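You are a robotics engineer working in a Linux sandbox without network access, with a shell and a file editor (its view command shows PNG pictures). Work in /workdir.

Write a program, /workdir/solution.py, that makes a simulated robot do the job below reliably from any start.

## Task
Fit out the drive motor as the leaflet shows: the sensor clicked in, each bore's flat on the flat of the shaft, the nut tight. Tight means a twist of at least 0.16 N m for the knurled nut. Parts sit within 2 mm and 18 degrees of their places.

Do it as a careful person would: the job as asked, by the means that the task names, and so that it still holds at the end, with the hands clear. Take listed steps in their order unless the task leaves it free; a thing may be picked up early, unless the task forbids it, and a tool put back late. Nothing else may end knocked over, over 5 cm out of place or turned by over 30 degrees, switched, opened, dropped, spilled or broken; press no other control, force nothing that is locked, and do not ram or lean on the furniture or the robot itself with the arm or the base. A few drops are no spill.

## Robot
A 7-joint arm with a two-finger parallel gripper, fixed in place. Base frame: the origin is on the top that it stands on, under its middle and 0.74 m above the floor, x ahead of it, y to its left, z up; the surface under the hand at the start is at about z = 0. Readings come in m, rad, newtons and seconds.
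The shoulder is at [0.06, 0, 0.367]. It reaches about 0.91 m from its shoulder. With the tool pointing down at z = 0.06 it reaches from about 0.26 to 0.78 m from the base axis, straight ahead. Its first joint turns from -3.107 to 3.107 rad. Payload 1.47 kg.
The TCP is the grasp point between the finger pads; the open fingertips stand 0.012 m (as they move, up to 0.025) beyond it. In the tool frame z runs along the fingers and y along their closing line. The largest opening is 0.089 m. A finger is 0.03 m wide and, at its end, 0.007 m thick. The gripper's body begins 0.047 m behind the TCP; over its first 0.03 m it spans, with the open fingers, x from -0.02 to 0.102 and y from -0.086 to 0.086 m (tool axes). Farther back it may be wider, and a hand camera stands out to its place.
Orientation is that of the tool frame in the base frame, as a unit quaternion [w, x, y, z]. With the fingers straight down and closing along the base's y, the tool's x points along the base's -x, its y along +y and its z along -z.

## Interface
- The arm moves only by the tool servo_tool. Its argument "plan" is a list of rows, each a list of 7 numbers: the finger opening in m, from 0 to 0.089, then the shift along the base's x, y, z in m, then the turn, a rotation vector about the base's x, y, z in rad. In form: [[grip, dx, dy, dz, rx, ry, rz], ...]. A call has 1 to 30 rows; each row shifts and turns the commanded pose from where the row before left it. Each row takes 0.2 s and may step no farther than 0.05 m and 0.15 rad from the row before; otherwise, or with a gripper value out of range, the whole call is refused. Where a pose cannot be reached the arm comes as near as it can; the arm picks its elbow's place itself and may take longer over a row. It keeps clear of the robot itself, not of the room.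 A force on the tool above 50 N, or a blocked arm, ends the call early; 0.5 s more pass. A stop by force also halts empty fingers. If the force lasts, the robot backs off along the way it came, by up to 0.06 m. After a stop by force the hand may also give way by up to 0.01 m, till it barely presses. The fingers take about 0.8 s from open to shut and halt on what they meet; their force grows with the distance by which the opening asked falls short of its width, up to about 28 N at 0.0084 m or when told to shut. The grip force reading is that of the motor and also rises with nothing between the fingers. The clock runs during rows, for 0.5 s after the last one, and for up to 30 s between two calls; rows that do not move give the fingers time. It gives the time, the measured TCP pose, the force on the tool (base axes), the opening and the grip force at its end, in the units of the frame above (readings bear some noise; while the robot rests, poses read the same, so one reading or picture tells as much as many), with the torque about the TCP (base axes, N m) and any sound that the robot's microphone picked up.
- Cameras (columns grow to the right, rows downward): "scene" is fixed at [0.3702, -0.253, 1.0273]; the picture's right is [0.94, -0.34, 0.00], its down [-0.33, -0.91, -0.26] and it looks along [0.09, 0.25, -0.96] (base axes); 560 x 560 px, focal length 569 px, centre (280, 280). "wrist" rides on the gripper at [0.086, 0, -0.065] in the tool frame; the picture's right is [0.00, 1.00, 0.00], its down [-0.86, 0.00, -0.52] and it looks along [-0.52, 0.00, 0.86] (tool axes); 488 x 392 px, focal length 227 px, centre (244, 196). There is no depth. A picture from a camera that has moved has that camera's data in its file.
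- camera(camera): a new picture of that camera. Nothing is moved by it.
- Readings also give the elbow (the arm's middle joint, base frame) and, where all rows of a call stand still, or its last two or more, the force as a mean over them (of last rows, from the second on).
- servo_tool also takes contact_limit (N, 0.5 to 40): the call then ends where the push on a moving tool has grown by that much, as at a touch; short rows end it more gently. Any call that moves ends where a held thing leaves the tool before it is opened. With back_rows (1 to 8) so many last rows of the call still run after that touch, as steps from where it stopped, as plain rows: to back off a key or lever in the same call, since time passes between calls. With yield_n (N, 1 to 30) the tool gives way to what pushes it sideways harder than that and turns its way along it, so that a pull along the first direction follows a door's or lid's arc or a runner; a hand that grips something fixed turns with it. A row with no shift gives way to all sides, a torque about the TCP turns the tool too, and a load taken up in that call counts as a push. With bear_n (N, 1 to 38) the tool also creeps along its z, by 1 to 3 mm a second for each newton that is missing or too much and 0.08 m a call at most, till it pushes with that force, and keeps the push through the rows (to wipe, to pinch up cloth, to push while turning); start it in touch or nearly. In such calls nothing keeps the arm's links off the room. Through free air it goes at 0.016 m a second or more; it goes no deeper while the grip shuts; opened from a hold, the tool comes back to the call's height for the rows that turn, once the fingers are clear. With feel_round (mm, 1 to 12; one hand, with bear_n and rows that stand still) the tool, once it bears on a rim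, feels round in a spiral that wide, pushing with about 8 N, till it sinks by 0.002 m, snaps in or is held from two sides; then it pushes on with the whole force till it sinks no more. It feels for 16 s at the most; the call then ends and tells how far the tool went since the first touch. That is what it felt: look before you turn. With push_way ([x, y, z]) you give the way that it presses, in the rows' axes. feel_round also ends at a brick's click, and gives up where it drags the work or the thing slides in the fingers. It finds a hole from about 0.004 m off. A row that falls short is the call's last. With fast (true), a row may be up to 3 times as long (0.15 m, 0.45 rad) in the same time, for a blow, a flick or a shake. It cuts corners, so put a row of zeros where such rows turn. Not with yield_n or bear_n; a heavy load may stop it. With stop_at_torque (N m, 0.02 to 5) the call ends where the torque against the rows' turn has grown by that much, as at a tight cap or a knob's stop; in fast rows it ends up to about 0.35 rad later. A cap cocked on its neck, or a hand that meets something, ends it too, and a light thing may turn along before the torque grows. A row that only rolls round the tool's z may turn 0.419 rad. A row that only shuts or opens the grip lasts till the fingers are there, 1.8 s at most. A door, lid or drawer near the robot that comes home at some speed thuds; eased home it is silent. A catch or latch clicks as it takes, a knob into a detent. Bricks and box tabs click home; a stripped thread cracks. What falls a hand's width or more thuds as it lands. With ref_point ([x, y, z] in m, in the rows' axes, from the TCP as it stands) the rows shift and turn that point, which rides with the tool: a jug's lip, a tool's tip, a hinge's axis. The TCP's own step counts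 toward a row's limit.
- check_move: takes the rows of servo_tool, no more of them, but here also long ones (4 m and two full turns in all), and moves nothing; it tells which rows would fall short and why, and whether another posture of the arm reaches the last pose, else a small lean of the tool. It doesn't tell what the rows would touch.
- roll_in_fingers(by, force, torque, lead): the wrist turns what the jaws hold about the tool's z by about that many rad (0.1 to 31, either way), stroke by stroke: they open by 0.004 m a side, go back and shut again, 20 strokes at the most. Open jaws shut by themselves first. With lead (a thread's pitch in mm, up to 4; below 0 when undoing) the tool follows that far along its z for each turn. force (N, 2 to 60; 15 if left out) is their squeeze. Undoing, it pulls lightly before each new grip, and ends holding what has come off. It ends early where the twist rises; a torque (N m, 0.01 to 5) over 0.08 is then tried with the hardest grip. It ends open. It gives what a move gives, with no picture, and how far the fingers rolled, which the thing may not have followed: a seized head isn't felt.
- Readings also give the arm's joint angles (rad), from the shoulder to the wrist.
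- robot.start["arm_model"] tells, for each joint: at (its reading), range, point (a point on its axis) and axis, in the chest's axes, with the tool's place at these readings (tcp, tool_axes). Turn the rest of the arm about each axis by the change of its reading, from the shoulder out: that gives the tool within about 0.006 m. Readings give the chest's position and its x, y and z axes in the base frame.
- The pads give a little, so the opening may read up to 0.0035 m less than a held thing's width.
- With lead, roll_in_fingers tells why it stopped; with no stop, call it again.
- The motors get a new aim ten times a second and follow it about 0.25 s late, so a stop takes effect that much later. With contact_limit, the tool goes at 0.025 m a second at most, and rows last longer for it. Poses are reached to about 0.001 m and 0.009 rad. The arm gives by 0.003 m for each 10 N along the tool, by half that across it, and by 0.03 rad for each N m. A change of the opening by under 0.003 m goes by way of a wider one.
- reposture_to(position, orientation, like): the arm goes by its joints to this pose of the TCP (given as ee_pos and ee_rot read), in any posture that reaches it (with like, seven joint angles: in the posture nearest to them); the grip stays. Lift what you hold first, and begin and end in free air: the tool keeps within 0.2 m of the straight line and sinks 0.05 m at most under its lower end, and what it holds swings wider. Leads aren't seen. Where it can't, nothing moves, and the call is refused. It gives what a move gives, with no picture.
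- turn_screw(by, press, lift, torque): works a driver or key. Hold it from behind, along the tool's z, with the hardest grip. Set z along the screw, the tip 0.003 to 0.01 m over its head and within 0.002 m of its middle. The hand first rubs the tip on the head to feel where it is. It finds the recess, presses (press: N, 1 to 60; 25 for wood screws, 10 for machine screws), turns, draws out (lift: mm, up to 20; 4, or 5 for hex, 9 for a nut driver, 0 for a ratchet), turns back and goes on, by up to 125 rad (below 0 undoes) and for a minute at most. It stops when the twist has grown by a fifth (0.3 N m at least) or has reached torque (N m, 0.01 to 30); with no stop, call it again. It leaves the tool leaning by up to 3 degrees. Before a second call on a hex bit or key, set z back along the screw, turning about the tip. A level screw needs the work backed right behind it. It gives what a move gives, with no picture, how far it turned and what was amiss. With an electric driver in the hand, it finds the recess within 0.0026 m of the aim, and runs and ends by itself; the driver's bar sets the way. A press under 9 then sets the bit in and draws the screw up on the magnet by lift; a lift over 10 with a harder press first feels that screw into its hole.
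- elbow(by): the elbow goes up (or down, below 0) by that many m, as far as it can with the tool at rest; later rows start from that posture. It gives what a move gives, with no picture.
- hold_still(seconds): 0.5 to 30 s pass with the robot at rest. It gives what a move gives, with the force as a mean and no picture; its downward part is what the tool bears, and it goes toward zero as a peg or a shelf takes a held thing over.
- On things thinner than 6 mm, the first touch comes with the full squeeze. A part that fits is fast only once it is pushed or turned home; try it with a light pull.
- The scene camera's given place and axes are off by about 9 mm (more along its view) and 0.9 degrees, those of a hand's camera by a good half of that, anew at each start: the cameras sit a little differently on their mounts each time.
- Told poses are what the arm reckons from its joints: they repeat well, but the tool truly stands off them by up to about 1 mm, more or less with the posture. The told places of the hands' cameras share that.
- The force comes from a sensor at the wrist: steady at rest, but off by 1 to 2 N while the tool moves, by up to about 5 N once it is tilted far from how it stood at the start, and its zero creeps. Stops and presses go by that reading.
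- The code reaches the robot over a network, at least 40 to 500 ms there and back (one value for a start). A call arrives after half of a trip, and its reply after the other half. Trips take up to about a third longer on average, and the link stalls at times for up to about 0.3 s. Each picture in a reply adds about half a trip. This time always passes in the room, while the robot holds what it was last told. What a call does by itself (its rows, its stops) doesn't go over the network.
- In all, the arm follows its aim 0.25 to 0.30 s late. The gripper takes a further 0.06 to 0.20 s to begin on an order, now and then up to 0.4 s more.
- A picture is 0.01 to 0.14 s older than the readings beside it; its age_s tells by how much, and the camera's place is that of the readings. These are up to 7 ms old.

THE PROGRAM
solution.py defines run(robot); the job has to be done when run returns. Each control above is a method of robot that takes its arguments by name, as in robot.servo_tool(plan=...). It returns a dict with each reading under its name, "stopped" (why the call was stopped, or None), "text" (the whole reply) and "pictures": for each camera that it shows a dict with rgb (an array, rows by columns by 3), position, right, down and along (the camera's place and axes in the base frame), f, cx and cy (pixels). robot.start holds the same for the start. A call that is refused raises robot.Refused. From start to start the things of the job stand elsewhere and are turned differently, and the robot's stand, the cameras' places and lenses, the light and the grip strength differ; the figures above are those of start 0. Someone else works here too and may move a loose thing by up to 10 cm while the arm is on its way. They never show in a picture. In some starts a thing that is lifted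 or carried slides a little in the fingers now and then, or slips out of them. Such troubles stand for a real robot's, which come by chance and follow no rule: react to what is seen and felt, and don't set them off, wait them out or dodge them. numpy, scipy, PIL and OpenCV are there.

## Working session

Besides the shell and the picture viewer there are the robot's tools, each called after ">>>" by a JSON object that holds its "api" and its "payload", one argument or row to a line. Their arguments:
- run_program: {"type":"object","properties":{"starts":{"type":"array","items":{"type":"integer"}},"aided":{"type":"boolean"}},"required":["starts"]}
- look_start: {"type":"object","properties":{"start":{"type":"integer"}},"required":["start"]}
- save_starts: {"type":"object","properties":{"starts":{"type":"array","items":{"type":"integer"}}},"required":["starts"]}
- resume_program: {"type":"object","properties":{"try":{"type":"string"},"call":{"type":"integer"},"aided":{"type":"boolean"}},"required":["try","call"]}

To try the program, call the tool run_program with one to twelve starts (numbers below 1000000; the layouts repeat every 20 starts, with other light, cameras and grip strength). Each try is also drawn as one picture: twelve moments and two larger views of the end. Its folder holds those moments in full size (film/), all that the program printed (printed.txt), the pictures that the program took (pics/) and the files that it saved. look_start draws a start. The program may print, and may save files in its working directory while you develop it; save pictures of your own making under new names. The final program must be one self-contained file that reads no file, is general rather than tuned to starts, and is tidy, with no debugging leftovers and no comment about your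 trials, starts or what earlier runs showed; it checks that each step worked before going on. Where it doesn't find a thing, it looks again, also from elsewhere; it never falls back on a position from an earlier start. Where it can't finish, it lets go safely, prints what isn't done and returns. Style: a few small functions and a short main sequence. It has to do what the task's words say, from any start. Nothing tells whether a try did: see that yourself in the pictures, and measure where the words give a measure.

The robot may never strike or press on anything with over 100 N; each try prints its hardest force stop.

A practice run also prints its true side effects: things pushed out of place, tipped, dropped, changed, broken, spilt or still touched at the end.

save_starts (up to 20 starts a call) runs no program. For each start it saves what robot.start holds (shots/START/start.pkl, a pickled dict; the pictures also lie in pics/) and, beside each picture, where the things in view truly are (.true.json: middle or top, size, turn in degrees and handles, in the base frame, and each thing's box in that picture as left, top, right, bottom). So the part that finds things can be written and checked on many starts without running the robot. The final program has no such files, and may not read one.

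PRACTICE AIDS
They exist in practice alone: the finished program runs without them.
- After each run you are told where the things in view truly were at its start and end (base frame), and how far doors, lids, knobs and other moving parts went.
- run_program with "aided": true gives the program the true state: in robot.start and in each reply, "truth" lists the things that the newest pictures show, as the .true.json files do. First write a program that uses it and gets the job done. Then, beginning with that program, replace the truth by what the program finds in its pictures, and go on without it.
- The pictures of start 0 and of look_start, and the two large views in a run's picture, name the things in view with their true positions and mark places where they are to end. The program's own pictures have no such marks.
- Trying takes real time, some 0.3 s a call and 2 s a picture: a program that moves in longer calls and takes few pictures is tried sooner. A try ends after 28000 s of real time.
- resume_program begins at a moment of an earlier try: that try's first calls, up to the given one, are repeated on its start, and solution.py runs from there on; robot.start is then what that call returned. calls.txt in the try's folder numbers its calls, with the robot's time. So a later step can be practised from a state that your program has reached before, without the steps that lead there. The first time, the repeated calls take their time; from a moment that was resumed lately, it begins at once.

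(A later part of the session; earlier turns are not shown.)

```bash
cd /workdir; cat dev/p1_vision.py dev/p3_parts.py
```

```text
from collections import namedtuple
from functools import cached_property

import cv2
import numpy as np
from scipy.ndimage import maximum_filter
from scipy.optimize import least_squares
from scipy.spatial.transform import Rotation

UP = np.array([0.0, 0.0, 1.0])
SHOULDER = np.array([0.06, 0.0, 0.367])
PLATE_HALF, PLATE_Z = 0.070, 0.007
FACE_R, FACE_Z = 0.041, 0.085
SOCKET_X, SOCKET_HALF, SOCKET_Z = 0.031, (0.0082, 0.0102), 0.094
STUD_R, SHAFT_Z, STUD_Z = 0.0039, 0.172, 0.194
CELL = 0.002
MOUNT_SPREAD = np.array([0.008] * 3 + [0.004] * 3)


def rot(vector):
    return Rotation.from_rotvec(vector).as_matrix()


def wrap(angle):
    return (angle + np.pi) % (2 * np.pi) - np.pi


def heading(angle):
    return np.stack([np.cos(angle), np.sin(angle), 0 * angle], -1)


def apart(place, other):
    return np.linalg.norm(place[..., :2] - other[:2], axis=-1)


def distance_to(mask, step):
    return step * cv2.distanceTransform((~mask).astype(np.uint8), cv2.DIST_L2, cv2.DIST_MASK_PRECISE)


def grid(centre, half, step, z=0.0):
    ticks = np.arange(-round(half / step), round(half / step) + 1) * step
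    x, y = np.meshgrid(centre[0] + ticks, centre[1] + ticks, indexing="ij")
    return np.stack([x, y, np.full_like(x, z)], -1)


class View:
    """A picture and its camera; mount corrects the told camera pose (turn, shift)."""

    def __init__(self, picture, mount=np.zeros(6)):
        self.picture = picture
        self.rgb = np.asarray(picture["rgb"], np.float32)
        self.logs = np.log(self.rgb + 12)
        self.set_mount(mount)

    def set_mount(self, mount):
        told = np.array([self.picture[k] for k in ("right", "down", "along")], float).T
        self.axes = told @ rot(mount[:3])
        self.eye = np.asarray(self.picture["position"], float) + told @ mount[3:]

    @cached_property
    def tone(self):
        """Each pixel's tones relative to the table near it, and as a fourth number whether it is table."""
        tone = tones(cv2.GaussianBlur(self.rgb, (0, 0), 0.7), table_colour(self)).astype(np.float32)
        weight = bare_table(tone, 0.06)
        table = cv2.GaussianBlur(tone * weight[..., None], (0, 0), 15)
        tone -= table / (cv2.GaussianBlur(weight, (0, 0), 15)[..., None] + 0.01)
        return np.dstack([tone, bare_table(tone, 0.085)])

    def bare(self, points):
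        return self.read(self.project(points), self.tone)[..., 3] > 0.5

    def project(self, points):
        local = (points - self.eye) @ self.axes
        scale = self.picture["f"] / np.maximum(local[..., 2:], 1e-3)
        return local[..., :2] * scale + [self.picture["cx"] - 0.5, self.picture["cy"] - 0.5]

    def read(self, pixels, image=None):
        """Colours at the pixels; NaN outside the picture."""
        shape = pixels.shape[:-1]
        where = np.clip(pixels, -9, 9999).reshape(-1, shape[-1], 2).astype(np.float32)
        found = cv2.remap(self.rgb if image is None else image, where, None, cv2.INTER_CUBIC,
                          borderMode=cv2.BORDER_CONSTANT, borderValue=(np.nan,) * 4)
        return found.reshape(*shape, -1)

    def colours(self, points):
        return self.read(self.project(points))

    def trace(self, outline):
        """Pixels of an outline and the unit normals to it."""
        pixels = self.project(outline)
        run = pixels[..., 1, :] - pixels[..., 0, :]
        run /= np.linalg.norm(run, axis=-1, keepdims=True) + 1e-12
        return pixels[..., 0, :], run[..., ::-1] * [1, -1]

    def contrast(self, outline):
        """How clearly the picture shows an edge at each point of an outline (0 to 1)."""
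        pixels, normals = self.trace(outline)
        step = self.read(pixels + normals, self.logs) - self.read(pixels - normals, self.logs)
        return np.nan_to_num(np.tanh(np.linalg.norm(step, axis=-1) / 0.35))

    def edges(self, outline, reach):
        """The strongest edge within reach of each outline point: pixel, normal, whether there is one."""
        pixels, normals = self.trace(outline)
        ticks = np.arange(-reach - 1, reach + 1.1, 0.25)
        profile = self.read(pixels[:, None] + normals[:, None] * ticks[:, None])
        slope = np.nan_to_num(np.linalg.norm(profile[:, 6:] - profile[:, :-6], axis=-1))
        peak = slope.argmax(1)
        inner, rows = np.clip(peak, 1, slope.shape[1] - 2), np.arange(len(peak))
        left, top, right = (slope[rows, inner + k] for k in (-1, 0, 1))
        offset = ticks[inner + 3] + 0.125 * (left - right) / np.minimum(left + right - 2 * top, -1e-3)
        found = (peak == inner) & (top > 4 + 0.08 * np.nan_to_num(profile).mean((1, 2)))
        return pixels + normals * offset[:, None], normals, found


def ring(radius, z, count=40):
    """An outline is an array of points, each paired with a close neighbour along the edge."""
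    angles = np.linspace(0, 2 * np.pi, count, endpoint=False)[:, None] + [0, 1e-3]
    return radius * heading(angles) + UP * z


def line(start, end, count=8):
    shares = np.linspace(0.15, 0.85, count)[:, None, None] + np.array([[0], [1e-3]])
    return np.asarray(start) * (1 - shares) + np.asarray(end) * shares


def box_outline(centre_x, half, low, high, eye, lid=False):
    """The silhouette of an upright box; with lid, the near edges of its top too."""
    corners = np.array([[1, -1, 0], [1, 1, 0], [-1, 1, 0], [-1, -1, 0]]) * [*half, 0] + [centre_x, 0, 0]
    faces = [np.cross(corners[i] - corners[i - 1], UP) @ (eye - corners[i]) > 0 for i in range(4)]
    lines = []
    for i, corner in enumerate(corners):
        for z in [low] + [high] * lid if faces[i] else [high]:
            lines.append(line(corners[i - 1] + UP * z, corner + UP * z))
        if faces[i] != faces[(i + 1) % 4]:
            lines.append(line(corner + UP * low, corner + UP * high))
    return np.vstack(lines)


def placed(outline, pose):
    """A pose is x, y, z and yaw."""
    return outline @ rot(UP * pose[3]).T + pose[:3]


def seen_from(view, pose):
    """The camera's place in a thing's own frame."""
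    return (view.eye - pose[:3]) @ rot(UP * pose[3])


def snap(views, outlines, pose, spread, reaches, mount=None):
    """Fit a pose (and with mount, the camera's mount too) so that outlines lie on the pictures' edges.

    spread is the doubt in each number. Returns them fitted, and the share of points on an edge.
    """
    prior = values = np.r_[pose, [] if mount is None else mount]
    size = len(pose)

    def misses(values):
        if mount is not None:
            for view in views:
                view.set_mount(values[size:])
        return np.concatenate([((view.project(placed(outline[:, 0], values[:size])) - pixels) * normals).sum(1)[found]
                               for view, outline, (pixels, normals, found) in zip(views, outlines, edges)])

    def cost(steps):
        return np.r_[np.arcsinh(misses(prior + steps * spread) / 0.3), steps]

    for reach in reaches:
        edges = [view.edges(placed(outline, values[:size]), reach) for view, outline in zip(views, outlines)]
        values = prior + spread * least_squares(cost, (values - prior) / spread, loss="soft_l1", f_scale=2).x
        good = (abs(misses(values)) < 0.7).sum()
    return values, good / sum(map(len, outlines))


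def table_colour(view):
    """The colour of the tan top, which serves as white balance."""
    seen = cv2.blur(view.rgb, (5, 5))[::4, ::4].reshape(-1, 3) + 1
    red, green, blue = seen.T
    warm = (red > 1.15 * blue) & (green > 1.1 * blue) & (green > 60)
    paleness = blue / (red + green)
    return np.median(seen[warm & (paleness <= np.median(paleness[warm]))] if warm.any() else seen, 0)


def tones(colours, table):
    """Log brightness, blueness and redness, all relative to the table."""
    r, g, b = np.moveaxis(np.log((np.maximum(colours, 0) + 4) / (table + 4)), -1, 0)
    return np.stack([(r + g + b) / 3, b - (r + g) / 2, r - g], -1)


def bare_table(tone, most_blue):
    """1 on large patches of the table's tone, else 0."""
    light, blue, red = np.moveaxis(tone, -1, 0)
    alike = (light > -0.9) & (blue > -0.28) & (blue < most_blue) & (abs(red) < 0.14)
    _, labels, stats, _ = cv2.connectedComponentsWithStats(alike.astype(np.uint8), connectivity=4)
    return (alike & (stats[labels, cv2.CC_STAT_AREA] > 2000)).astype(np.float32)


def spot_motor(view):
    """Best place for a pale disc over a dark green plate, and how well it matches (0 to 1)."""
    table, step = table_colour(view), 0.004
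    floor = grid([0.3, 0.0], 0.8, step, PLATE_Z)
    light, blue, red = np.moveaxis(tones(view.colours(floor), table), -1, 0)
    green = (light < -0.3) & (blue > 0.1) & (red < -0.15)
    light, blue, red = np.moveaxis(tones(view.colours(floor + UP * (FACE_Z - PLATE_Z)), table), -1, 0)
    pale = (light > -0.25) & (blue > 0.13) & (abs(red + 0.09) < 0.07)
    radius = np.linalg.norm(grid([0, 0], 0.072, step), axis=-1)

    def share(mask, ring):
        return cv2.filter2D(mask.astype(np.float32), -1, ring.astype(np.float32) / ring.sum())

    score = share(green, (radius > 0.05) & (radius < 0.068)) * share(pale, radius < 0.038)
    best = np.unravel_index(score.argmax(), score.shape)
    return floor[best] * [1, 1, 0], float(score[best])


def motor_outline(eye):
    side = np.arctan2(eye[1], eye[0]) + np.array([1, -1]) * np.arccos(STUD_R / np.hypot(*eye[:2]))
    stud = [line(p + UP * SHAFT_Z, p + UP * STUD_Z, 14) for p in STUD_R * heading(side)]
    plate = box_outline(0, (PLATE_HALF, PLATE_HALF), 0.001, PLATE_Z, eye)
    outline = np.vstack([plate[abs(plate[:, 0, 2] - plate[:, 1, 2]) < 1e-9], ring(FACE_R, FACE_Z, 48),
                         box_outline(SOCKET_X, SOCKET_HALF, FACE_Z, SOCKET_Z, eye)])
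    for radius, levels in ((FACE_R + 0.002, np.arange(0.01, FACE_Z, 0.005)), (0.008, np.arange(0.1, STUD_Z, 0.005))):
        for z in levels:
            points = outline[:, 0]
            passing = points + (eye - points) * (z - points[:, 2:]) / (eye[2] - points[:, 2:])
            outline = outline[(points[:, 2] > z) | (np.hypot(passing[:, 0], passing[:, 1]) > radius)]
    return np.vstack([outline, *stud, ring(0.003, STUD_Z, 12)])


def fit_motor(views, guess):
    """Motor pose, camera mount and quality of fit, from views taken all round the shaft."""
    centres = []
    for view in views:
        shifts = grid(guess, 0.024, 0.001).reshape(-1, 3)
        centres.append(shifts[view.contrast(ring(FACE_R, FACE_Z) + shifts[:, None, None]).mean(1).argmax()])
    marks = [view.project(centre + UP * FACE_Z) for view, centre in zip(views, centres)]

    def misses(values):
        for view in views:
            view.set_mount(values[2:])
        seen = [view.project(np.r_[values[:2], FACE_Z]) for view in views]
        return np.r_[np.ravel(seen) - np.ravel(marks), values[2:] / MOUNT_SPREAD]

    values = least_squares(misses, np.r_[np.mean(centres, 0)[:2], np.zeros(6)], loss="soft_l1", x_scale=0.001).x

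    def support(yaw):
        pose = np.r_[values[:2], 0, yaw]
        rim = box_outline(SOCKET_X, np.subtract(SOCKET_HALF, 0.001), SOCKET_Z, SOCKET_Z, np.array([SOCKET_X, 0, 1]))
        return sum(view.contrast(placed(motor_outline(seen_from(view, pose)), pose)).mean()
                   - 0.3 * np.nanmean(view.read(view.project(placed(rim[:, 0], pose)), view.logs)) for view in views)

    pose = np.r_[values[:2], 0, max(np.radians(np.arange(0, 360, 2)), key=support)]
    outlines = [motor_outline(seen_from(view, pose)) for view in views]
    spread = np.r_[0.01, 0.01, 1e-4, 0.1, MOUNT_SPREAD]
    values, quality = snap(views, outlines, pose, spread, (4, 3, 2, 1.5), values[2:])
    return values[:4], values[4:], quality


# rim, deck: outer radius and its height; hub: gripped radius; tip: fingertips over the part's foot;
# lean: most that the hand may lean while fitting it; entry, seat: height of its foot on the motor
# once lowered and at the end; tone: its look against the table; half: half length and width, if it
# is not round from above; turn: if it is not upright, the hand's leans from and to that turn it over.
Part = namedtuple("Part", "name rim deck hub height bore keyed tip lean entry seat tone half turn", defaults=((), ()))
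SENSOR, SPACER, DISC, FAN, FLYWHEEL, PULLEY, WASHER, NUT = PARTS = (
    Part("speed sensor", 0.0095, 0.023, 0.008, 0.023, 0, False, 0.012, 0.0, 0.085, 0.085, (-0.54, -0.38, 0.86), (0.006, 0.008)),
    Part("shaft spacer", 0.0098, 0.010, 0.0098, 0.010, 0.006, False, 0.002, 0.1, 0.088, 0.088, (-0.05, 0.2, -0.08)),
    Part("magnet disc", 0.0211, 0.003, 0.0118, 0.013, 0.006, True, 0.0055, 0.1, 0.098, 0.098, (-0.54, 0.89, -0.41)),
    Part("cooling fan", 0.039, 0.002, 0.0118, 0.020, 0.006, True, 0.013, 0.1, 0.111, 0.111, (0.23, 0.2, -0.07)),
    Part("iron flywheel", 0.0435, 0.013, 0.0148, 0.024, 0.006, True, 0.0155, 0.1, 0.131, 0.131, (0.1, 0.26, -0.1)),
    Part("belt pulley", 0.0148, 0.020, 0.0148, 0.020, 0.006, True, 0.004, 0.1, 0.155, 0.155, (-0.1, -0.61, 0.11)),
    Part("thrust washer", 0.0128, 0.004, 0.0128, 0.004, 0.0041, False, -0.002, 0.3, 0.177, 0.175, (-1.2, 0.23, -0.11)),
    Part("knurled nut", 0.0146, 0.014, 0.0146, 0.014, 0.0039, False, 0.002, 0.0, 0.186, 0.1795, (0.28, 0.23, -0.1)))
FLAT_Y, DOT_Z, WASHER_STAND = -0.0046, 0.015, 0.012
QUARTER_TURN, FLIP = (-0.4, 1.05), (-0.55, 1.5)
Thing = namedtuple("Thing", "place radius likeness")


def spot_things(view):
    """Small things that stand on bare table, each with its likeness (0 to 1) to every part."""
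    floor = grid(view.eye, 0.56, CELL, 0.01)
    tone, bare = view.read(view.project(floor), view.tone)[..., :3], view.bare(floor)
    depth = distance_to(bare, CELL)
    smooth, things = cv2.GaussianBlur(depth, (0, 0), 1.5), []
    for i, j in np.argwhere((smooth == maximum_filter(smooth, 7)) & (depth > 0.004) & (depth < 0.06)):
        near = np.s_[max(i - 40, 0):i + 41, max(j - 40, 0):j + 41]
        away = apart(floor[near], floor[i, j])
        radius = depth[near][away < 1.5 * CELL].max()
        free = bare[near][(away > radius + 0.004) & (away < radius + 0.012)].mean()
        colour = np.median(tone[near][away < 0.9 * radius], 0)
        misfits = [np.r_[(colour - part.tone) / [0.35, 0.1, 0.1] / (1 + abs(np.array(part.tone))),
                         (radius - part.rim - 0.0005) / 0.0025, (1 - free) / 0.25] for part in PARTS]
        likeness = np.exp(-0.5 * (np.array(misfits) ** 2).sum(1))
        if likeness.max() > 0.01 and np.isfinite(tone[near][away < radius + 0.004]).all():
            things.append(Thing(floor[i, j] * [1, 1, 0], radius, dict(zip(PARTS, likeness))))
    return things


def signs_of(view, part, places):
    """How much a picture speaks for the part (0 to 1) at each place of a grid, on any ground."""
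    if part is SENSOR:
        red = view.read(view.project(places + UP * 0.008), view.tone)[..., 2] > 0.5
        return cv2.GaussianBlur(red.astype(np.float32), (0, 0), 4)
    outline = part_outline(part, view.eye)[::2]
    return np.array([view.contrast(outline + row[:, None, None]).mean(1) for row in places])


def part_outline(part, eye):
    if not part.bore:
        return box_outline(0, part.half, 0, part.height, eye, lid=True)
    if part.half:
        near = np.copysign(part.half[0], eye[0])
        ends = np.vstack([ring(part.hub, near, 32), ring(part.bore, near, 16), ring(part.hub, -near, 32)[3:14]])
        return np.roll(ends, 1, -1) + UP * part.hub
    bore = ring(part.bore, part.height, 32)
    if part.keyed:
        bore[..., 1] = np.maximum(bore[..., 1], FLAT_Y)
    rim = [ring(part.rim, part.deck, 32)] if part.rim > part.hub else []
    return np.vstack([ring(part.hub, part.height, 32), bore, *rim])


def find_flat(view, part, pose):
    """The yaw at which the paint mark and the bore's flat show best, and how clear that mark is."""
    yaws = np.radians(np.arange(360))

    def logs(xs, ys):
        spots = np.array([[x, y, part.height] for x in xs for y in ys])
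        points = np.array([placed(spots, np.r_[pose[:3], yaw]) for yaw in yaws])
        return view.read(view.project(points), view.logs).mean(1)

    along = (-0.007, -0.008, -0.009, -0.010)
    mark, left, right = (logs(xs, along) for xs in ((-0.0006, 0, 0.0006), (-0.003,), (0.003,)))
    ridge = np.sqrt(np.maximum(((mark - left) * (mark - right)).sum(1), 0))
    flat = logs((-0.002, -0.001, 0.001, 0.002), (-0.0051,)).mean(1)
    best = np.nan_to_num(ridge + 0.5 * flat).argmax()
    return yaws[best], ridge[best]


def level(reach):
    """A search over a level surface: the shifts to try, and the doubt in each number of a pose."""
    return grid([0, 0], reach, 0.0007).reshape(-1, 3), np.array([0.003, 0.003, 1e-6, 1e-4])


def plumb(low, high, play=1e-6):
    """The same for a search up and down."""
    return np.arange(low, high, 0.0005)[:, None] * UP, np.array([play, play, 0.003, 1e-4])


def fit_part(view, part, guess, search, turns=(0.0,)):
    """A part's pose (foot and yaw) near a guess, and the quality of the fit (0 to 1)."""
    shifts, spread = search
    poses = [guess + [0, 0, 0, turn] for turn in turns]
    scores = [view.contrast(placed(part_outline(part, seen_from(view, pose)), pose) + shifts[:, None, None]).mean(1)
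              for pose in poses]
    turn, shift = np.unravel_index(np.argmax(scores), np.shape(scores))
    pose, spread = poses[turn] + np.r_[shifts[shift], 0], spread + [0, 0, 0, 0.2 * (len(turns) > 1)]
    for reaches in ((2,), (1.5, 1.5)):
        pose, quality = snap([view], [part_outline(part, seen_from(view, pose))], pose, spread, reaches)
    return pose, quality


def has_colour(view, part, pose):
    top = placed(ring((part.bore + part.hub) / 2, part.height)[:, 0], pose)
    return (abs(np.median(tones(view.colours(top), table_colour(view)), 0) - part.tone) < [1.0, 0.42, 0.42]).all()


def fallen_shapes(part):
    """The shapes that a part may have after a fall: hub down, or on its side."""
    if part in (DISC, FAN):
        return [part._replace(hub=part.rim, keyed=False, tip=part.height - 0.008, turn=FLIP)]
    if part in (FLYWHEEL, WASHER):
        return []
    sizes = [part.half, part.half[::-1]] if part is SENSOR else [(part.hub, part.hub)]
    return [part._replace(half=(part.height / 2, y), height=2 * z, keyed=False, tip=0.001, turn=QUARTER_TURN)
            for y, z in sizes]


def upside_down(view, part, pose):
    """Whether the sensor's dot is at its low end, or the pulley's paint mark is missing."""
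    if part is SENSOR:
        x = np.copysign(part.half[0], seen_from(view, pose)[0])
        high, low = view.colours(placed(np.array([[x, 0, DOT_Z], [x, 0, part.height - DOT_Z]]), pose))[:, 0]
        return low < 0.65 * high
    return part is PULLEY and find_flat(view, part, pose)[1] < 0.2


def recognise(views, part, guess):
    """The shape of a part as it rests near a guess, and its pose and quality of fit in the last view."""
    def fit(shape, reach):
        turns = np.arange(-1.5, 1.6, 0.1) if shape.half else (0.0,)
        pose, quality = fit_part(views[-1], shape, guess, level(reach), turns)
        for _ in range(2 * shape.keyed):
            pose[3] = find_flat(views[-1], shape, pose)[0]
            pose, quality = fit_part(views[-1], shape, pose, level(0.001))
        return shape, pose, quality

    def support(found):
        shape, pose, quality = found
        return quality - 0.1 * bool(shape.turn) + sum(fit_part(v, shape, pose, level(0.003))[1] for v in views[:-1])

    fits = [fit(part, 0.014)]
    if fits[0][2] < 0.7:
        fits += [fit(shape, 0.02) for shape in fallen_shapes(part)]
    shape, pose, quality = max(fits, key=support)
    return shape._replace(turn=QUARTER_TURN) if upside_down(views[-1], shape, pose) else shape, pose, quality
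```

```bash
cd /workdir; cat dev/p2_hand.py dev/p4_room.py
```

```text
OPEN = 0.089
SPARE = 0.014
TIP, PALM = 0.025, 0.045
TRAVEL_Z = 0.27
MAX_ROLL = 2.8


def bearing(point):
    return np.arctan2(point[1] - SHOULDER[1], point[0] - SHOULDER[0])


def in_reach(point, z, least=0.21):
    """The nearest point at a height that the arm comes to with ease."""
    return SHOULDER * [1, 1, 0] + np.clip(apart(point, SHOULDER), least, 0.66) * heading(bearing(point)) + UP * z


def tool_axes(yaw, lean=0.0):
    """Fingers down with the camera on the side of yaw; lean tips the fingers toward that side."""
    return rot(UP * yaw) @ rot([0, -lean, 0]) @ np.diag([1.0, -1.0, -1.0])


class Hand:
    """Moves the tool and keeps the last reply. A move gives True if nothing stopped it."""

    def __init__(self, robot):
        self.robot, self.opening, self.width, self.mount, self.snapped = robot, OPEN, 0.0, np.zeros(6), False
        self.note(robot.start)

    def note(self, reply):
        self.reply, self.position, self.joints = reply, np.array(reply["ee_pos"]), reply["joint angles"]
        self.axes = Rotation.from_quat(np.roll(reply["ee_rot"], -1)).as_matrix()
        self.yaw, self.lean = np.arctan2(self.axes[0, 1], -self.axes[1, 1]), np.arcsin(self.axes[2, 0])
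        self.snapped |= "snap" in str(reply.get("heard"))
        return not reply.get("stopped") and "out of reach" not in reply["text"]

    def send(self, steps, rest=0, **options):
        plan = [[float(v) for v in (self.opening, *step)] for step in [*steps, *np.zeros((rest, 6))]]
        return all(self.note(self.robot.servo_tool(plan=plan[first:first + 30], **options))
                   for first in range(0, len(plan), 30))

    def shift(self, way, turn=0.0, step=0.04, **options):
        count = int(max(np.linalg.norm(way) / step, abs(turn) / 0.13)) + 1
        return self.send([np.r_[way, UP * turn] / count] * count, **options)

    def rise(self, z):
        return self.shift(UP * max(z - self.position[2], 0))

    def go(self, position, yaw, lean=0.0, step=0.04, **options):
        """Go straight to a pose, turning the way that keeps the last joint in its range; a long turn begins first."""
        turn, tip, way = wrap(yaw - self.yaw), lean - self.lean, position - self.position
        roll = self.joints[6] + wrap(bearing(position) - bearing(self.position)) - turn
        turn += 2 * np.pi * np.sign(roll) * (abs(roll) > 3.3 and abs(turn) > 0.4)
        shifts = int(np.linalg.norm(way) / step) + 1
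        count = max(shifts, int(np.hypot(turn, tip) / 0.12) + 1)
        stages = [self.axes] + [tool_axes(self.yaw + turn * k, self.lean + tip * k) for k in np.arange(1, count + 1) / count]
        return self.send([np.r_[way / shifts * (k >= count - shifts), Rotation.from_matrix(stages[k + 1] @ stages[k].T).as_rotvec()]
                          for k in range(count)], **options)

    def travel(self, position, yaw, lean=0.0, height=TRAVEL_Z):
        """Go up, across at a height that clears the motor, and down to a pose."""
        height += 0.05 * max(abs(lean), abs(self.lean))
        start, end = (in_reach(point, max(height, point[2])) for point in (self.position, position))
        return (self.shift(start - self.position)
                and (np.linalg.norm(end - position) < 0.01 or self.go(end, yaw, lean))
                and self.go(position, yaw, lean, rest=2))

    def swing(self, position, yaw):
        """Go through free air to an upright pose with the elbow up and the wrist unwound."""
        like = [bearing(position), 0, 0, 2.0, 0, 1.1, wrap(bearing(position) - yaw)]
        try:
            return self.note(self.robot.reposture_to(
                position=[float(v) for v in position], like=[float(v) for v in like],
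                orientation=np.roll(Rotation.from_matrix(tool_axes(yaw)).as_quat(), 1).tolist()))
        except self.robot.Refused:
            return self.go(position, yaw)

    def wait_over(self, place):
        """Come to rest high over a place, in an easy posture."""
        yaw = bearing(place) - np.clip(wrap(bearing(self.position) - self.yaw), -2.6, 2.6)
        if not self.travel(in_reach(place, 0.3, 0.26), yaw) or max(abs(self.joints[2]), abs(self.joints[4])) > 0.8:
            self.rise(0.36)
            self.swing(in_reach(place, 0.36, 0.26), yaw)

    def open_for(self, width):
        self.opening = min(width + SPARE, OPEN)

    def take(self, width):
        self.opening, self.width = 0.0, width
        return self.send([], rest=3) and self.holds()

    def holds(self):
        return self.opening == 0 and abs(self.reply["grip_width"] - self.width) < 0.003

    def let_go(self):
        """Ease any sideways strain, then open."""
        self.send([], rest=3, yield_n=3)
        self.open_for(self.width)
        self.send([], rest=3)

    def look(self, camera="wrist"):
        picture = self.robot.camera(camera=camera)["pictures"][camera]
        return View(picture, self.mount if camera == "wrist" else np.zeros(6))

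    def look_round(self, place, heights, back=0.0):
        """Pictures from all sides over a place, one for each height; back draws the camera in over it."""
        self.opening, views = OPEN, []
        rolls = np.copysign(np.pi, self.joints[6]) * (1 - (2 * np.arange(len(heights)) + 1) / len(heights))
        for yaw, z in zip(bearing(place) - rolls, heights):
            self.go(place[:3] + UP * z - back * heading(yaw), yaw, rest=2)
            views.append(self.look())
        return views


def find_motor(hand):
    """Find the motor and, by looking at it from all sides, the hand camera's true mount."""
    for way in (None, 0.0, -0.8, 0.8, -0.4, 0.4):
        hand.rise(0.40)
        if way is not None:
            hand.swing(SHOULDER + 0.3 * heading(np.array(way)) + UP * 0.06, way + 2.6)
        guess, score = max(map(spot_motor, (hand.look("scene"), hand.look())), key=lambda spot: spot[1])
        log('spot', guess, score)  # dbg
        if score < 0.25 or not 0.2 < apart(guess, SHOULDER) < 0.65:
            continue
        hand.swing(guess + UP * 0.36, bearing(guess))
        guess, score = spot_motor(hand.look())
        log('spot2', guess, score)  # dbg
        if score < 0.25:
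            continue
        motor, mount, quality = fit_motor(hand.look_round(guess, (0.28, 0.225, 0.28, 0.225)), guess)
        log('motor', motor, mount, quality)  # dbg
        if quality > 0.5:
            hand.mount = mount
            return motor
    return None


STAND = np.array([0.0, 0.043, 0.0, 0.0])
STAND_HALF, STAND_FOOT, STAND_UNDER, STAND_Z = (0.137, 0.174), (0.1, 0.19), 0.075, 0.102
REACH = 0.215, 0.70
SLOPE = 1.4
HOVER = 0.05
LEANS = 0.0, 0.1, -0.1, 0.2, -0.2, 0.3, -0.3, -0.4, 0.5, 0.7, 0.9, 1.05


def disc_gap(points, place, radius, top):
    return np.maximum(apart(points, place) - radius, points[..., 2] - top)


def box_gap(points, pose, half, top):
    local = (points - pose[:3]) @ rot(UP * pose[3])
    return np.maximum((abs(local[..., :2]) - half).max(-1), points[..., 2] - top)


def best_places(places, scores, least):
    """The places of the two highest peaks."""
    peaks = (scores == maximum_filter(scores, 21)) & (scores > least)
    return list(places[peaks][np.argsort(-scores[peaks])[:2]])


class Room:
    """The motor and what stands round it: small things as discs, bulky ones such as the leaflet as slopes."""

    def __init__(self, motor):
        self.motor, self.things, self.changes, self.blocked, self.nut_inverted = motor, [], [], [], False
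        self.floor, self.depth, self.bare_at_first = grid(motor, 0.7, 0.005), None, None
        socket, terminals = placed(np.array([[SOCKET_X, 0, 0], [0, 0.043, 0]]), motor)
        self.stack = [(motor, FACE_R + 0.002, FACE_Z), (motor, 0.006, STUD_Z), (socket, 0.013, 0.108), (terminals, 0.028, 0.05)]
        self.decks = [(FACE_R, FACE_Z)]

    def add(self, part):
        """Note a part that now sits on the shaft."""
        self.stack.append((self.motor, part.rim, part.seat + part.height))
        self.decks.append((part.rim, part.seat + part.deck))

    def grounded(self, places):
        """The places, each at the height of what it would rest on."""
        z = (PLATE_Z + 0.001) * (box_gap(places, self.motor, PLATE_HALF, np.inf) < 0)
        for radius, deck in self.decks:
            z = np.where(apart(places, self.motor) < radius, deck, z)
        return places * [1, 1, 0] + UP * z[..., None]

    def survey(self, hand):
        """Look outward all round from above the motor, and note where bare table has since been covered."""
        hand.wait_over(self.motor)
        views = hand.look_round(self.motor, [0.36] * 6, back=0.1)
        self.things = [thing for view in views for thing in spot_things(view)]
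        known = [box_gap(self.floor, self.motor, PLATE_HALF, 1) < 0.01, box_gap(self.floor, STAND, STAND_HALF, 1) < 0.03]
        bare = np.any([view.bare(self.floor) for view in views] + known, 0)
        depth = distance_to(bare, 0.005)
        self.depth = np.where(depth > 0.05, depth, 0.05 - distance_to(depth > 0.05, 0.005))
        if self.bare_at_first is None:
            self.bare_at_first = bare
        covered = self.bare_at_first & ~bare & (apart(self.floor, SHOULDER) < 0.8) & (apart(self.floor, self.motor) < 0.55)
        self.changes = best_places(self.floor, cv2.GaussianBlur(covered.astype(np.float32), (0, 0), 2), 0.3)

    def forget(self, place):
        self.things = [thing for thing in self.things if apart(thing.place, place) > 0.015]

    def guesses(self, part):
        """Where things like this part were seen, likeliest first."""
        places, rivals = [], PARTS[PARTS.index(part):]
        for thing in sorted(self.things, key=lambda thing: -thing.likeness[part]):
            if (thing.likeness[part] >= max(0.005, *map(thing.likeness.get, rivals))
                    and all(apart(thing.place, place) > 0.012 for place in places)):
                places.append(thing.place)
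                log('   guess', thing.place, round(thing.likeness[part], 3))  # dbg
        heights = (WASHER_STAND, 0.0) if part is WASHER else (0.0,)
        return [np.maximum(self.grounded(place), [-np.inf, -np.inf, z]) for place in places[:3] for z in heights]

    def comb(self, hand, part, centre):
        """Look closely round a place for a part that the survey missed; the likeliest places first."""
        hand.wait_over(centre)
        views = hand.look_round(in_reach(centre, 0, 0.26), [TRAVEL_Z] * 4)
        places = self.grounded(grid(centre, 0.13, 0.001))
        signs = np.sort([signs_of(view, part, places) for view in views], 0)[-2:].mean(0)
        for place in [self.motor, self.stack[2][0]] + [thing.place for thing in self.things]:
            signs[apart(places, place) < 0.016] = 0
        log('   comb', centre[:2], *best_places(places, signs, 0.6), signs.max().round(2))  # dbg
        return best_places(places, signs, 0.6)

    def gap(self, points, target, under=True):
        """How far each point is from all that rises round the target; under allows the stand's overhang."""
        cells = np.clip(np.round((points - self.floor[0, 0]) / 0.005).astype(int), 0, len(self.floor) - 1)
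        depth = self.depth[cells[..., 0], cells[..., 1]]
        discs = self.stack + [(thing.place, thing.radius, 0.024) for thing in self.things if apart(thing.place, target) > 0.018]
        gaps = [np.maximum(-depth, (points[..., 2] - SLOPE * depth) / np.hypot(1, SLOPE)),
                np.maximum(box_gap(points, STAND, STAND_HALF, STAND_Z), STAND_UNDER * under - points[..., 2] - (not under)),
                box_gap(points, STAND, STAND_FOOT, STAND_Z)]
        gaps += [box_gap(points, self.motor, PLATE_HALF, PLATE_Z + 0.004)] * int(target[2] < PLATE_Z)
        return np.min(gaps + [disc_gap(points, *disc) for disc in discs if disc[2] > target[2] + 0.004], 0)

    def free_place(self, near):
        """An open spot in easy reach."""
        nowhere = SHOULDER * [1, 1, 0]
        room = np.minimum(self.gap(self.floor, nowhere), 0.07) + np.minimum(self.gap(self.floor + UP * 0.09, nowhere), 0.12)
        score = room - 0.1 * apart(self.floor, near) - (abs(apart(self.floor, SHOULDER) - 0.46) > 0.17)
        return self.floor[np.unravel_index(score.argmax(), score.shape)]


def hand_points(opening):
    """Points on the hand's outside in the tool frame: fingers, links, body, the box on it, camera and wrist."""
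    half = opening / 2
    boxes = [((-0.015, 0.015), (half, half + 0.009), (0.0, TIP)), ((-0.015, 0.015), (half, half + 0.016), (-0.02, 0.007)),
             ((-0.018, 0.018), (half, half + 0.054), (-0.07, -0.047, -0.025)), ((-0.038, 0.038), (0, 0.056), (-0.12, -0.07)),
             ((-0.058, -0.03), (0, 0.028), (-0.11, -0.07)), ((0.02, 0.106), (0, 0.018), (-0.1, -0.047)),
             ((-0.045, 0.045), (0, 0.056), (-0.3, -0.23, -0.17))]
    points = np.vstack([np.stack(np.meshgrid(np.linspace(*x, 6), np.linspace(*y, 4), z), -1).reshape(-1, 3)
                        for x, y, z in boxes])
    return np.vstack([points, points * [1, -1, 1]])


# direct: the part can go onto the motor in this grip; turn_to: the lean at which to put it down to turn it over.
Grasp = namedtuple("Grasp", "position yaw lean width direct turn_to")


def clearest(room, target, options):
    """Of pairs of a grasp and its cost, the grasp in reach that does best for cost and room, or None."""
    best, least = None, np.inf
    for grasp, cost in sorted(options, key=lambda option: option[1]):
        axes = tool_axes(grasp.yaw, grasp.lean)
        wrist = grasp.position - 0.27 * axes[:, 2]
        stud = (room.motor[:3] + UP * STUD_Z - grasp.position) @ axes
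        reached = REACH[0] < apart(wrist, SHOULDER) < REACH[1] and abs(wrap(bearing(wrist) - grasp.yaw)) < MAX_ROLL
        if cost > least or not reached or (abs(stud[0]) < 0.026 and abs(stud[1]) < 0.09 and stud[2] < -PALM):
            continue
        points = grasp.position + hand_points(grasp.width + SPARE) @ axes.T
        gap = min(room.gap(points, target).min(), room.gap(points - HOVER * axes[:, 2], target, under=False).min())
        cost += max(0.015 - gap, 0) + (gap < 0.002) + sum(
            apart(grasp.position, old.position) < 0.02 and abs(wrap(grasp.yaw - old.yaw)) < 0.5 for old in room.blocked)
        if gap > -0.004 and cost < least:
            best, least = grasp, cost
            best_gap = gap  # dbg
    log('   plan', best and (best.position, np.round(best[1:4], 3), *map(bool, best[4:]), round(float(best_gap), 4)))  # dbg
    return best


def finger_place(part, pose, yaw, lean):
    """Where the TCP goes so that the fingers reach well down the part but keep off the ground."""
    axes, slope = tool_axes(yaw, lean), abs(np.sin(lean)) + 1e-9
    foot = max(pose[2] + part.tip, pose[2] * (abs(pose[2] - WASHER_STAND) > 0.001) + 0.001)
    from_corner = min(0.015, 0.4 * (pose[2] + part.height - foot) / slope)
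    return (np.r_[pose[:2], foot + from_corner * slope]
            + np.sign(lean) * (0.015 - from_corner) * axes[:, 0] - TIP * axes[:, 2])


def plan_grasp(room, part, pose, near_yaw, loyalty):
    """The clearest way to take a part, or None; loyalty is the cost of turning away from near_yaw."""
    options = []
    for lean in {*LEANS, *part.turn[:1]}:
        for turn in np.arange(4) * np.pi / 2 if part.half else near_yaw - pose[3] + np.arange(48) * np.pi / 24:
            yaw, across = pose[3] + turn, bool(part.half) and abs(np.sin(turn)) > 0.5
            width = 2 * (part.half[not across] if part.half else part.hub)
            roll_there = abs(wrap(bearing(room.motor) - room.motor[3] - turn)) * part.keyed
            direct = not part.turn and not across and abs(lean) <= part.lean and roll_there < MAX_ROLL
            turn_to = part.turn[1] if part.turn[:1] == (lean,) and not across else None
            cost = (0.04 * (not direct and not turn_to) + 0.04 * abs(lean) + loyalty * min(abs(wrap(yaw - near_yaw)), 0.5)
                    + 0.002 * max(abs(wrap(bearing(pose) - yaw)), roll_there, 1.5))
            options.append((Grasp(finger_place(part, pose, yaw, lean), yaw, lean, width, direct, turn_to), cost))
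    return clearest(room, pose, options)


def plan_set_down(room, grasp, place, near_yaw):
    """The clearest way to put down at a place what is held in a grasp, or None."""
    lean, options = grasp.turn_to or grasp.lean, []
    for roll in np.linspace(-2.6, 2.6, 27):
        yaw = bearing(place) - roll
        position = place + UP * 0.015 * abs(np.sin(lean)) - TIP * tool_axes(yaw, lean)[:, 2]
        cost = 0.005 * abs(abs(roll) - 1.7 if lean > 0.45 else wrap(yaw - near_yaw))
        options.append((grasp._replace(position=position, yaw=yaw, lean=lean), cost))
    return clearest(room, place, options)
```

```bash
cd /workdir; cat dev/p5_job.py dev/dbg.py
```

```text
CARRY_Z = 0.215
CHECK_Z = 0.235
THREAD_Z = 0.183
TRIES = 12


def seat_of(part, motor):
    return np.r_[placed(np.array([SOCKET_X * (part is SENSOR), 0, part.seat]), motor), motor[3]]


def locate(hand, room, part, place, least):
    """Come to hover over a part that is thought to be at a place; gives its pose and the grasp, or None."""
    yaw = hand.yaw + bearing(place) - bearing(hand.position)
    shape, pose, quality, views = part._replace(half=()), np.r_[place[:3], yaw], 0.0, []
    for loyalty in (0.004, 0.01, 0.02, 0.1, 0.1, 0.1):
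        grasp = plan_grasp(room, shape, pose, yaw, loyalty)
        if grasp is None:
            return None
        hover, yaw = grasp.position - HOVER * tool_axes(grasp.yaw, grasp.lean)[:, 2], grasp.yaw
        if views and np.linalg.norm(hover - hand.position) < 0.015 and abs(wrap(yaw - hand.yaw)) < 0.3:
            return pose, grasp._replace(direct=grasp.direct and quality > (0.3 if part is WASHER else 0.45))
        hand.open_for(grasp.width)
        if not hand.travel(hover, yaw, grasp.lean):
            say(hand, 'travel failed')  # dbg
            room.blocked.append(grasp)
            hand.wait_over(room.motor)
            continue
        views.append(hand.look())
        shape, pose, quality = recognise(views, part, pose)
        shape = shape._replace(turn=QUARTER_TURN) if room.nut_inverted else shape
        compare(hand, shape, pose, quality)  # dbg
        if quality < least:
            return None
        if part in (SPACER, PULLEY, NUT) and not shape.turn and quality < 0.65 and len(views) < 3:
            yaw += np.copysign(np.pi / 2, wrap(bearing(pose) - yaw))  # it may be lying end on: look from the side
    return None


def pick(hand, room, part, place, least):
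    """Grip a part where it lies; gives its pose and the grasp, or None."""
    for _ in range(3):
        found = locate(hand, room, part, place, least)
        if found is None:
            return None
        place, grasp = found
        down = HOVER * tool_axes(grasp.yaw, grasp.lean)[:, 2]
        if hand.go(grasp.position - 0.8 * down, grasp.yaw, grasp.lean):
            hand.go(grasp.position, grasp.yaw, grasp.lean, step=0.005, contact_limit=5)
        short = np.linalg.norm(grasp.position - hand.position)
        if short < 0.006 and hand.take(grasp.width):
            say(hand, 'gripped')  # dbg
            room.forget(place)
            return place, grasp._replace(direct=grasp.direct and short < 0.003)
        say(hand, 'no grip')  # dbg
        hand.look()  # dbg
        hand.open_for(grasp.width)
        hand.send([], rest=3)
        hand.shift(-down)
        if short < 0.006:
            return None
        room.blocked.append(grasp)
    return None


def search(hand, room, part, last):
    """Places to try for a part, each with the least quality of fit that confirms it, looking ever further."""
    if last is not None:
        yield last, 0.22
    for _ in range(2):
        room.survey(hand)
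        log('   note', hand.seen.get(part.name), room.changes)  # dbg
        yield from ((place, 0.22) for place in room.guesses(part))
        yield from ((room.grounded(place), 0.3) for place in room.changes)
        for centre in [*room.changes, room.motor] + [last] * (last is not None):
            yield from ((place, 0.45) for place in room.comb(hand, part, centre))


def set_aside(hand, room, grasp):
    """Put the held part down on open table, where it can be taken in a better grip; gives that place."""
    place = room.free_place(hand.position)
    goal = plan_set_down(room, grasp, place, hand.yaw)
    log('   aside', place)  # dbg
    if abs(grasp.lean) > 0.45:
        hand.shift(-HOVER * hand.axes[:, 2])
    if goal is not None:
        hand.travel(goal.position + UP * 0.045, goal.yaw, goal.lean)
    say(hand, 'carried')  # dbg
    put_down(hand)
    return place


def put_down(hand):
    """Lower what is held as far as it or the leaning hand allows, let go and draw back."""
    if hand.holds():
        room_below = hand.position[2] + (hand_points(hand.width) @ hand.axes[2]).min()
        hand.shift(-UP * (room_below + (0.005 if hand.lean < 1.2 else -0.006)), step=0.004, contact_limit=4)
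        say(hand, 'set down')  # dbg
        hand.look()  # dbg
        hand.let_go()
        hand.shift(0.02 * UP - 0.04 * hand.axes[:, 2])


class Held:
    """A part in the fingers. Its pose is followed in the pictures of the hand camera, which rides along."""

    def __init__(self, hand, part, pose, lean):
        self.hand, self.part, self.lean, self.turn = hand, part, lean, pose[3] - hand.yaw
        self.fit(hand.look(), pose, level(0.003))

    def fit(self, view, guess, *searches):
        """Of several searches, a later one counts only if it fits clearly better."""
        self.view, best = view, -1.0
        for pose, quality in (fit_part(view, self.part, guess, search) for search in searches):
            if quality > best + 0.08:
                self.pose, best = pose, quality
        compare(self.hand, self.part, self.pose, best)  # dbg
        self.offset = (self.hand.position - self.pose[:3]) @ rot(UP * self.hand.yaw)

    def hand_pose(self, goal):
        """The pose of the hand that puts the part's foot at a goal."""
        yaw = goal[3] - self.turn
        return goal[:3] + rot(UP * yaw) @ self.offset, yaw, self.lean

    def carry(self, goal):
        """Bring the part to a goal and see whether it has slid down or aside; False if it did not get there."""
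        done = self.hand.travel(*self.hand_pose(goal), CARRY_Z + self.offset[2])
        say(self.hand, 'carried')  # dbg
        if not done or not self.hand.holds():
            return False
        view = self.hand.look()
        foot = view.eye + view.axes @ self.view.axes.T @ (self.pose[:3] - self.view.eye)
        compare(self.hand, self.part, np.r_[foot, self.hand.yaw + self.turn], -1)  # dbg
        self.fit(view, np.r_[foot, self.hand.yaw + self.turn], plumb(-0.012, 0.002), level(0.009))
        return True


def lower(hand, held):
    """Lower the held part toward its seat, feeling for the way where it catches; True once it is down."""
    part, down = held.part, held.part.entry + held.offset[2]
    lowest = 0.0 if part is SENSOR else STUD_Z - PALM
    hand.shift(UP * min(max(down - (0.005 if part is NUT else 0.002), lowest) - hand.position[2], 0), step=0.004, contact_limit=9)
    say(hand, 'down %.4f' % down)  # dbg
    for turn in (0.0, 0.0, 0.12, -0.24, None):
        if hand.snapped if part is SENSOR else hand.position[2] < max(down, lowest) + 0.0025:
            return True
        if turn is None or not hand.holds():
            return False
        hand.shift(UP * 0.001, turn * (part.keyed or part is SENSOR))
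        hand.send([], rest=3, bear_n=10 if part is SENSOR else 5, feel_round=4, push_way=[0, 0, -1])
        say(hand, 'felt')  # dbg


def tighten(hand):
    """Run the nut down; True once the twist has reached the torque asked for."""
    for _ in range(5):
        hand.note(hand.robot.roll_in_fingers(by=20, lead=1.25, torque=0.25))
        say(hand, 'rolled')  # dbg
        if "torque asked for" in str(hand.reply["stopped"]):
            return True
    return False


def fit_on(hand, room, held):
    """Put the held part on the motor; True if it was felt to go home."""
    part, goal = held.part, seat_of(held.part, room.motor)
    goal[2] = SOCKET_Z + 0.014 if part is SENSOR else CARRY_Z
    if part is SENSOR:
        goal[3] += np.pi * round(held.turn / np.pi)
    elif not part.keyed:
        goal[3] = bearing(goal) + held.turn
    if apart(held.pose, goal) > 0.004 and not held.carry(goal):
        return False
    log('   off goal', (held.pose[:3] - goal[:3]) * 1000, np.degrees(wrap(held.pose[3] - goal[3])))  # dbg
    hand.go(*held.hand_pose(np.r_[goal[:2], held.pose[2], goal[3]]))
    if not lower(hand, held):
        return False
    hand.look()  # dbg
    room.nut_inverted = part is NUT and hand.position[2] - held.offset[2] < THREAD_Z
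    if room.nut_inverted:
        return False
    done = part is not NUT or tighten(hand)
    hand.let_go()
    say(hand, 'released')  # dbg
    hand.rise(CHECK_Z)
    return done


def see_on_motor(hand, room, part, felt):
    """Look for a part on its seat or caught above it; gives its pose or None."""
    seat = seat_of(part, room.motor)
    for turn in (None, 0.0, 0.8, -0.8)[not felt:]:
        if turn is not None:
            hand.opening = OPEN
            hand.travel(np.r_[seat[:2], CHECK_Z], bearing(seat) + turn)
        view = hand.look()
        for search, least in ((plumb(-0.002, 0.002, 0.0003), 0.38 if felt else 0.47),
                              (plumb(0.002, STUD_Z + 0.002 - part.seat, 0.001), 0.5)):
            pose, quality = fit_part(view, part, seat, search)
            compare(hand, part, pose, quality)  # dbg
            if quality > least and has_colour(view, part, pose):
                return pose
    return None


def mount_part(hand, room, part):
    """Fetch a part and fit it, starting over from wherever it ends up; True once it is seated."""
    place = next(iter(room.guesses(part)), None)
    for attempt in range(TRIES):
        hand.part = part.name  # dbg
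        log(part.name, attempt)  # dbg
        hand.wait_over(room.motor if place is None else place)
        found = next(filter(None, (pick(hand, room, part, *spot) for spot in search(hand, room, part, place))), None)
        if found is None:
            return False
        place, grasp = found
        room.nut_inverted &= not grasp.turn_to
        if meddle(hand, room, part, grasp): continue  # dbg
        felt = grasp.direct and fit_on(hand, room, Held(hand, part, place, grasp.lean))
        if hand.holds():
            place = set_aside(hand, room, grasp)
            continue
        if part is SENSOR and hand.snapped:
            return True
        seen = see_on_motor(hand, room, part, felt)
        if seen is not None and seen[2] < part.seat + 0.006 and (felt or part not in (SENSOR, NUT)):
            room.add(part)
            return True
        place = place if seen is None else seen
    return False


def fit_out(hand, left):
    """Fit the parts in their order, striking each off the list once it is seated."""
    motor = find_motor(hand)
    if motor is None:
        print("The motor was not found.")
        return
    room = Room(motor)
    room.survey(hand)
    while left and mount_part(hand, room, left[0]):
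        left.pop(0)


def run(robot):
    hand, left = Hand(robot), list(PARTS)
    try:
        fit_out(hand, left)
    except robot.Refused as refusal:
        print("A move was refused:", refusal)
    put_down(hand)
    hand.rise(0.33)
    print("Not fitted: " + ", ".join(part.name for part in left) if left else "All parts are on and the nut is tight.")


import pickle, sys, os
np.set_printoptions(precision=4, suppress=True, linewidth=200)
_LOG=open("log.txt","w")
def log(*a): print(*a,file=_LOG,flush=True)
_N=[0]
def _look(self, camera="wrist"):
    r=self.robot.camera(camera=camera); picture=r["pictures"][camera]; _N[0]+=1
    self.truth={t['name']:t for t in r.get('truth',[]) if 'tilt' in t}
    self.seen=getattr(self,'seen',{}); self.seen.update({k:(t['centre'],t['tilt'],_N[0]) for k,t in self.truth.items()})
    tag=sys._getframe(1).f_code.co_name.strip('<>_')
    if tag=='look_round': tag=sys._getframe(2).f_code.co_name
    pickle.dump(dict(pic=picture,mount=self.mount,truth=self.truth,tag=tag,read={k:v for k,v in self.reply.items() if k not in('pictures','text','truth')},yaw=self.yaw,lean=self.lean,part=getattr(self,'part',None)),open(f'd_{_N[0]:03d}_{camera}_{tag}.pkl','wb'))
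    return View(picture, self.mount if camera == "wrist" else np.zeros(6))
Hand.look=_look
def compare(hand, part, pose, quality):
    t=hand.truth.get(part.name)
    if t:
        c=np.array([*t['centre'][:2],t['foot_top_z'][0]]); R=rot(UP*hand.yaw)
        log(f'   #{_N[0]} seen-true(hand axes)',((pose[:3]-c)@R*1000).round(1),'yaw',round(float(np.degrees(wrap(pose[3]-np.radians(t['yaw'])))),1),'q',round(quality,2),'true in hand',((c-hand.position)@R*1000).round(1),round(float(np.degrees(wrap(np.radians(t['yaw'])-hand.yaw))),1),'tilt',t['tilt'],'askew'*bool(part.turn))
    else: log(f'   #{_N[0]} seen',pose,'q',round(quality,2),'askew'*bool(part.turn))
def say(hand, tag):
    r=hand.reply
    extra=[l[:200] for l in r['text'].split('\n') if not l.startswith(('clock','ee_','contact_f','ft_','grip_w','finger_f','joint','elbow','chest','mean force'))]
    log(f"   {tag}: t={r['clock']} p={r['ee_pos']} F={r['contact_force']} w={r['grip_width']} q={np.round(r['joint angles'],1).tolist()}",*extra)
MODE='@DROP@'
_done={}
def meddle(hand, room, part, grasp):
    """Practice only: put the part somewhere awkward once."""
    k=PARTS.index(part)
    if MODE=='0' or _done.get(k): return False
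    rng=np.random.default_rng(int(hand.reply['clock']*10)); kind=KINDS[0][k]
    if kind=='t' and grasp.turn_to: _done[k]=1
    if kind in '-t' or not grasp.direct: return False
    _done[k]=1
    h=hand.position[2]-(0.012 if part is WASHER else 0); a=rng.uniform(-np.pi,np.pi); lean=grasp.lean; b=bearing(room.motor)
    def drop(place,z,yaw,lean=lean):
        hand.travel(np.r_[place[:2],z],yaw,lean); hand.opening=hand.width+0.012; hand.send([],rest=3); hand.shift(-0.04*hand.axes[:,2]); hand.rise(0.3)
        log('   note PUT',kind,np.round(place[:2],3))
    if kind=='p':
        a=b+rng.uniform(-2.3,2.3); r=rng.uniform(0.045+part.rim,0.075+part.rim*0.7)
        far=room.motor[:3]+heading(np.array(a))*(r+0.008); drop(far,h+0.028,a,-0.4)
    elif kind=='f':
        a=room.motor[3]+rng.choice([-1.7,1.7,3.14]); drop(room.motor[:3]+heading(np.array(a))*0.027,0.225 if k>4 else 0.155+0.0,a if abs(wrap(a-b))<2.7 else a+0.9,0.0 if k>4 else -0.4)
    elif kind=='s':
        p=np.array([rng.uniform(0.118,0.14),rng.uniform(-0.11,0.15),0]); yaw=bearing(p)+np.sign(-p[1])*-2.6
        g=plan_grasp(room,part,np.r_[p,0],yaw,0.004)
        if g is None: log('   note no put'); return False
        z=tool_axes(g.yaw,g.lean)[:,2]; hand.travel(g.position-0.05*z+UP*0.012,g.yaw,g.lean); hand.shift(0.05*z); hand.opening=hand.width+0.012; hand.send([],rest=3); hand.shift(-0.06*z); log('   note PUT s',p[:2].round(3))
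    elif kind=='d':
        a=b+rng.uniform(-2.5,2.5); r=rng.uniform(0.0,0.11); drop(room.motor[:3]+heading(np.array(a))*r,h+CARRY_Z,b+rng.uniform(-1,1))
    hand.opening=0.0; hand.width=0.05
    hand.send([],rest=3)
    return True
KINDS=['']
if MODE!='0':
    def fit_out(hand,left):
        room=Room(find_motor(hand)); room.survey(hand)
        modes=MODE.split('_'); n=int(open('/tmp/mode_count').read()) if os.path.exists('/tmp/mode_count') else int(hand.reply['clock']*10)
        KINDS[0]=modes[n%len(modes)]; print('kinds',KINDS[0])
        for part in list(left):
            if KINDS[0][PARTS.index(part)]!='x' and mount_part(hand,room,part): left.remove(part)
    def tighten(hand):
        hand.note(hand.robot.roll_in_fingers(by=3, lead=1.25, torque=0.25)); print('nut taken'); raise SystemExit
    _recognise=recognise
    def recognise(view,part,guess):
        shape,pose,q=_recognise(view,part,guess); k=PARTS.index(part)
        return shape._replace(turn=FLIP if part in (DISC,FAN) else (-0.4,1.17) if part is FLYWHEEL else QUARTER_TURN) if KINDS[0][k]=='t' and not _done.get(k) else shape,pose,q
```

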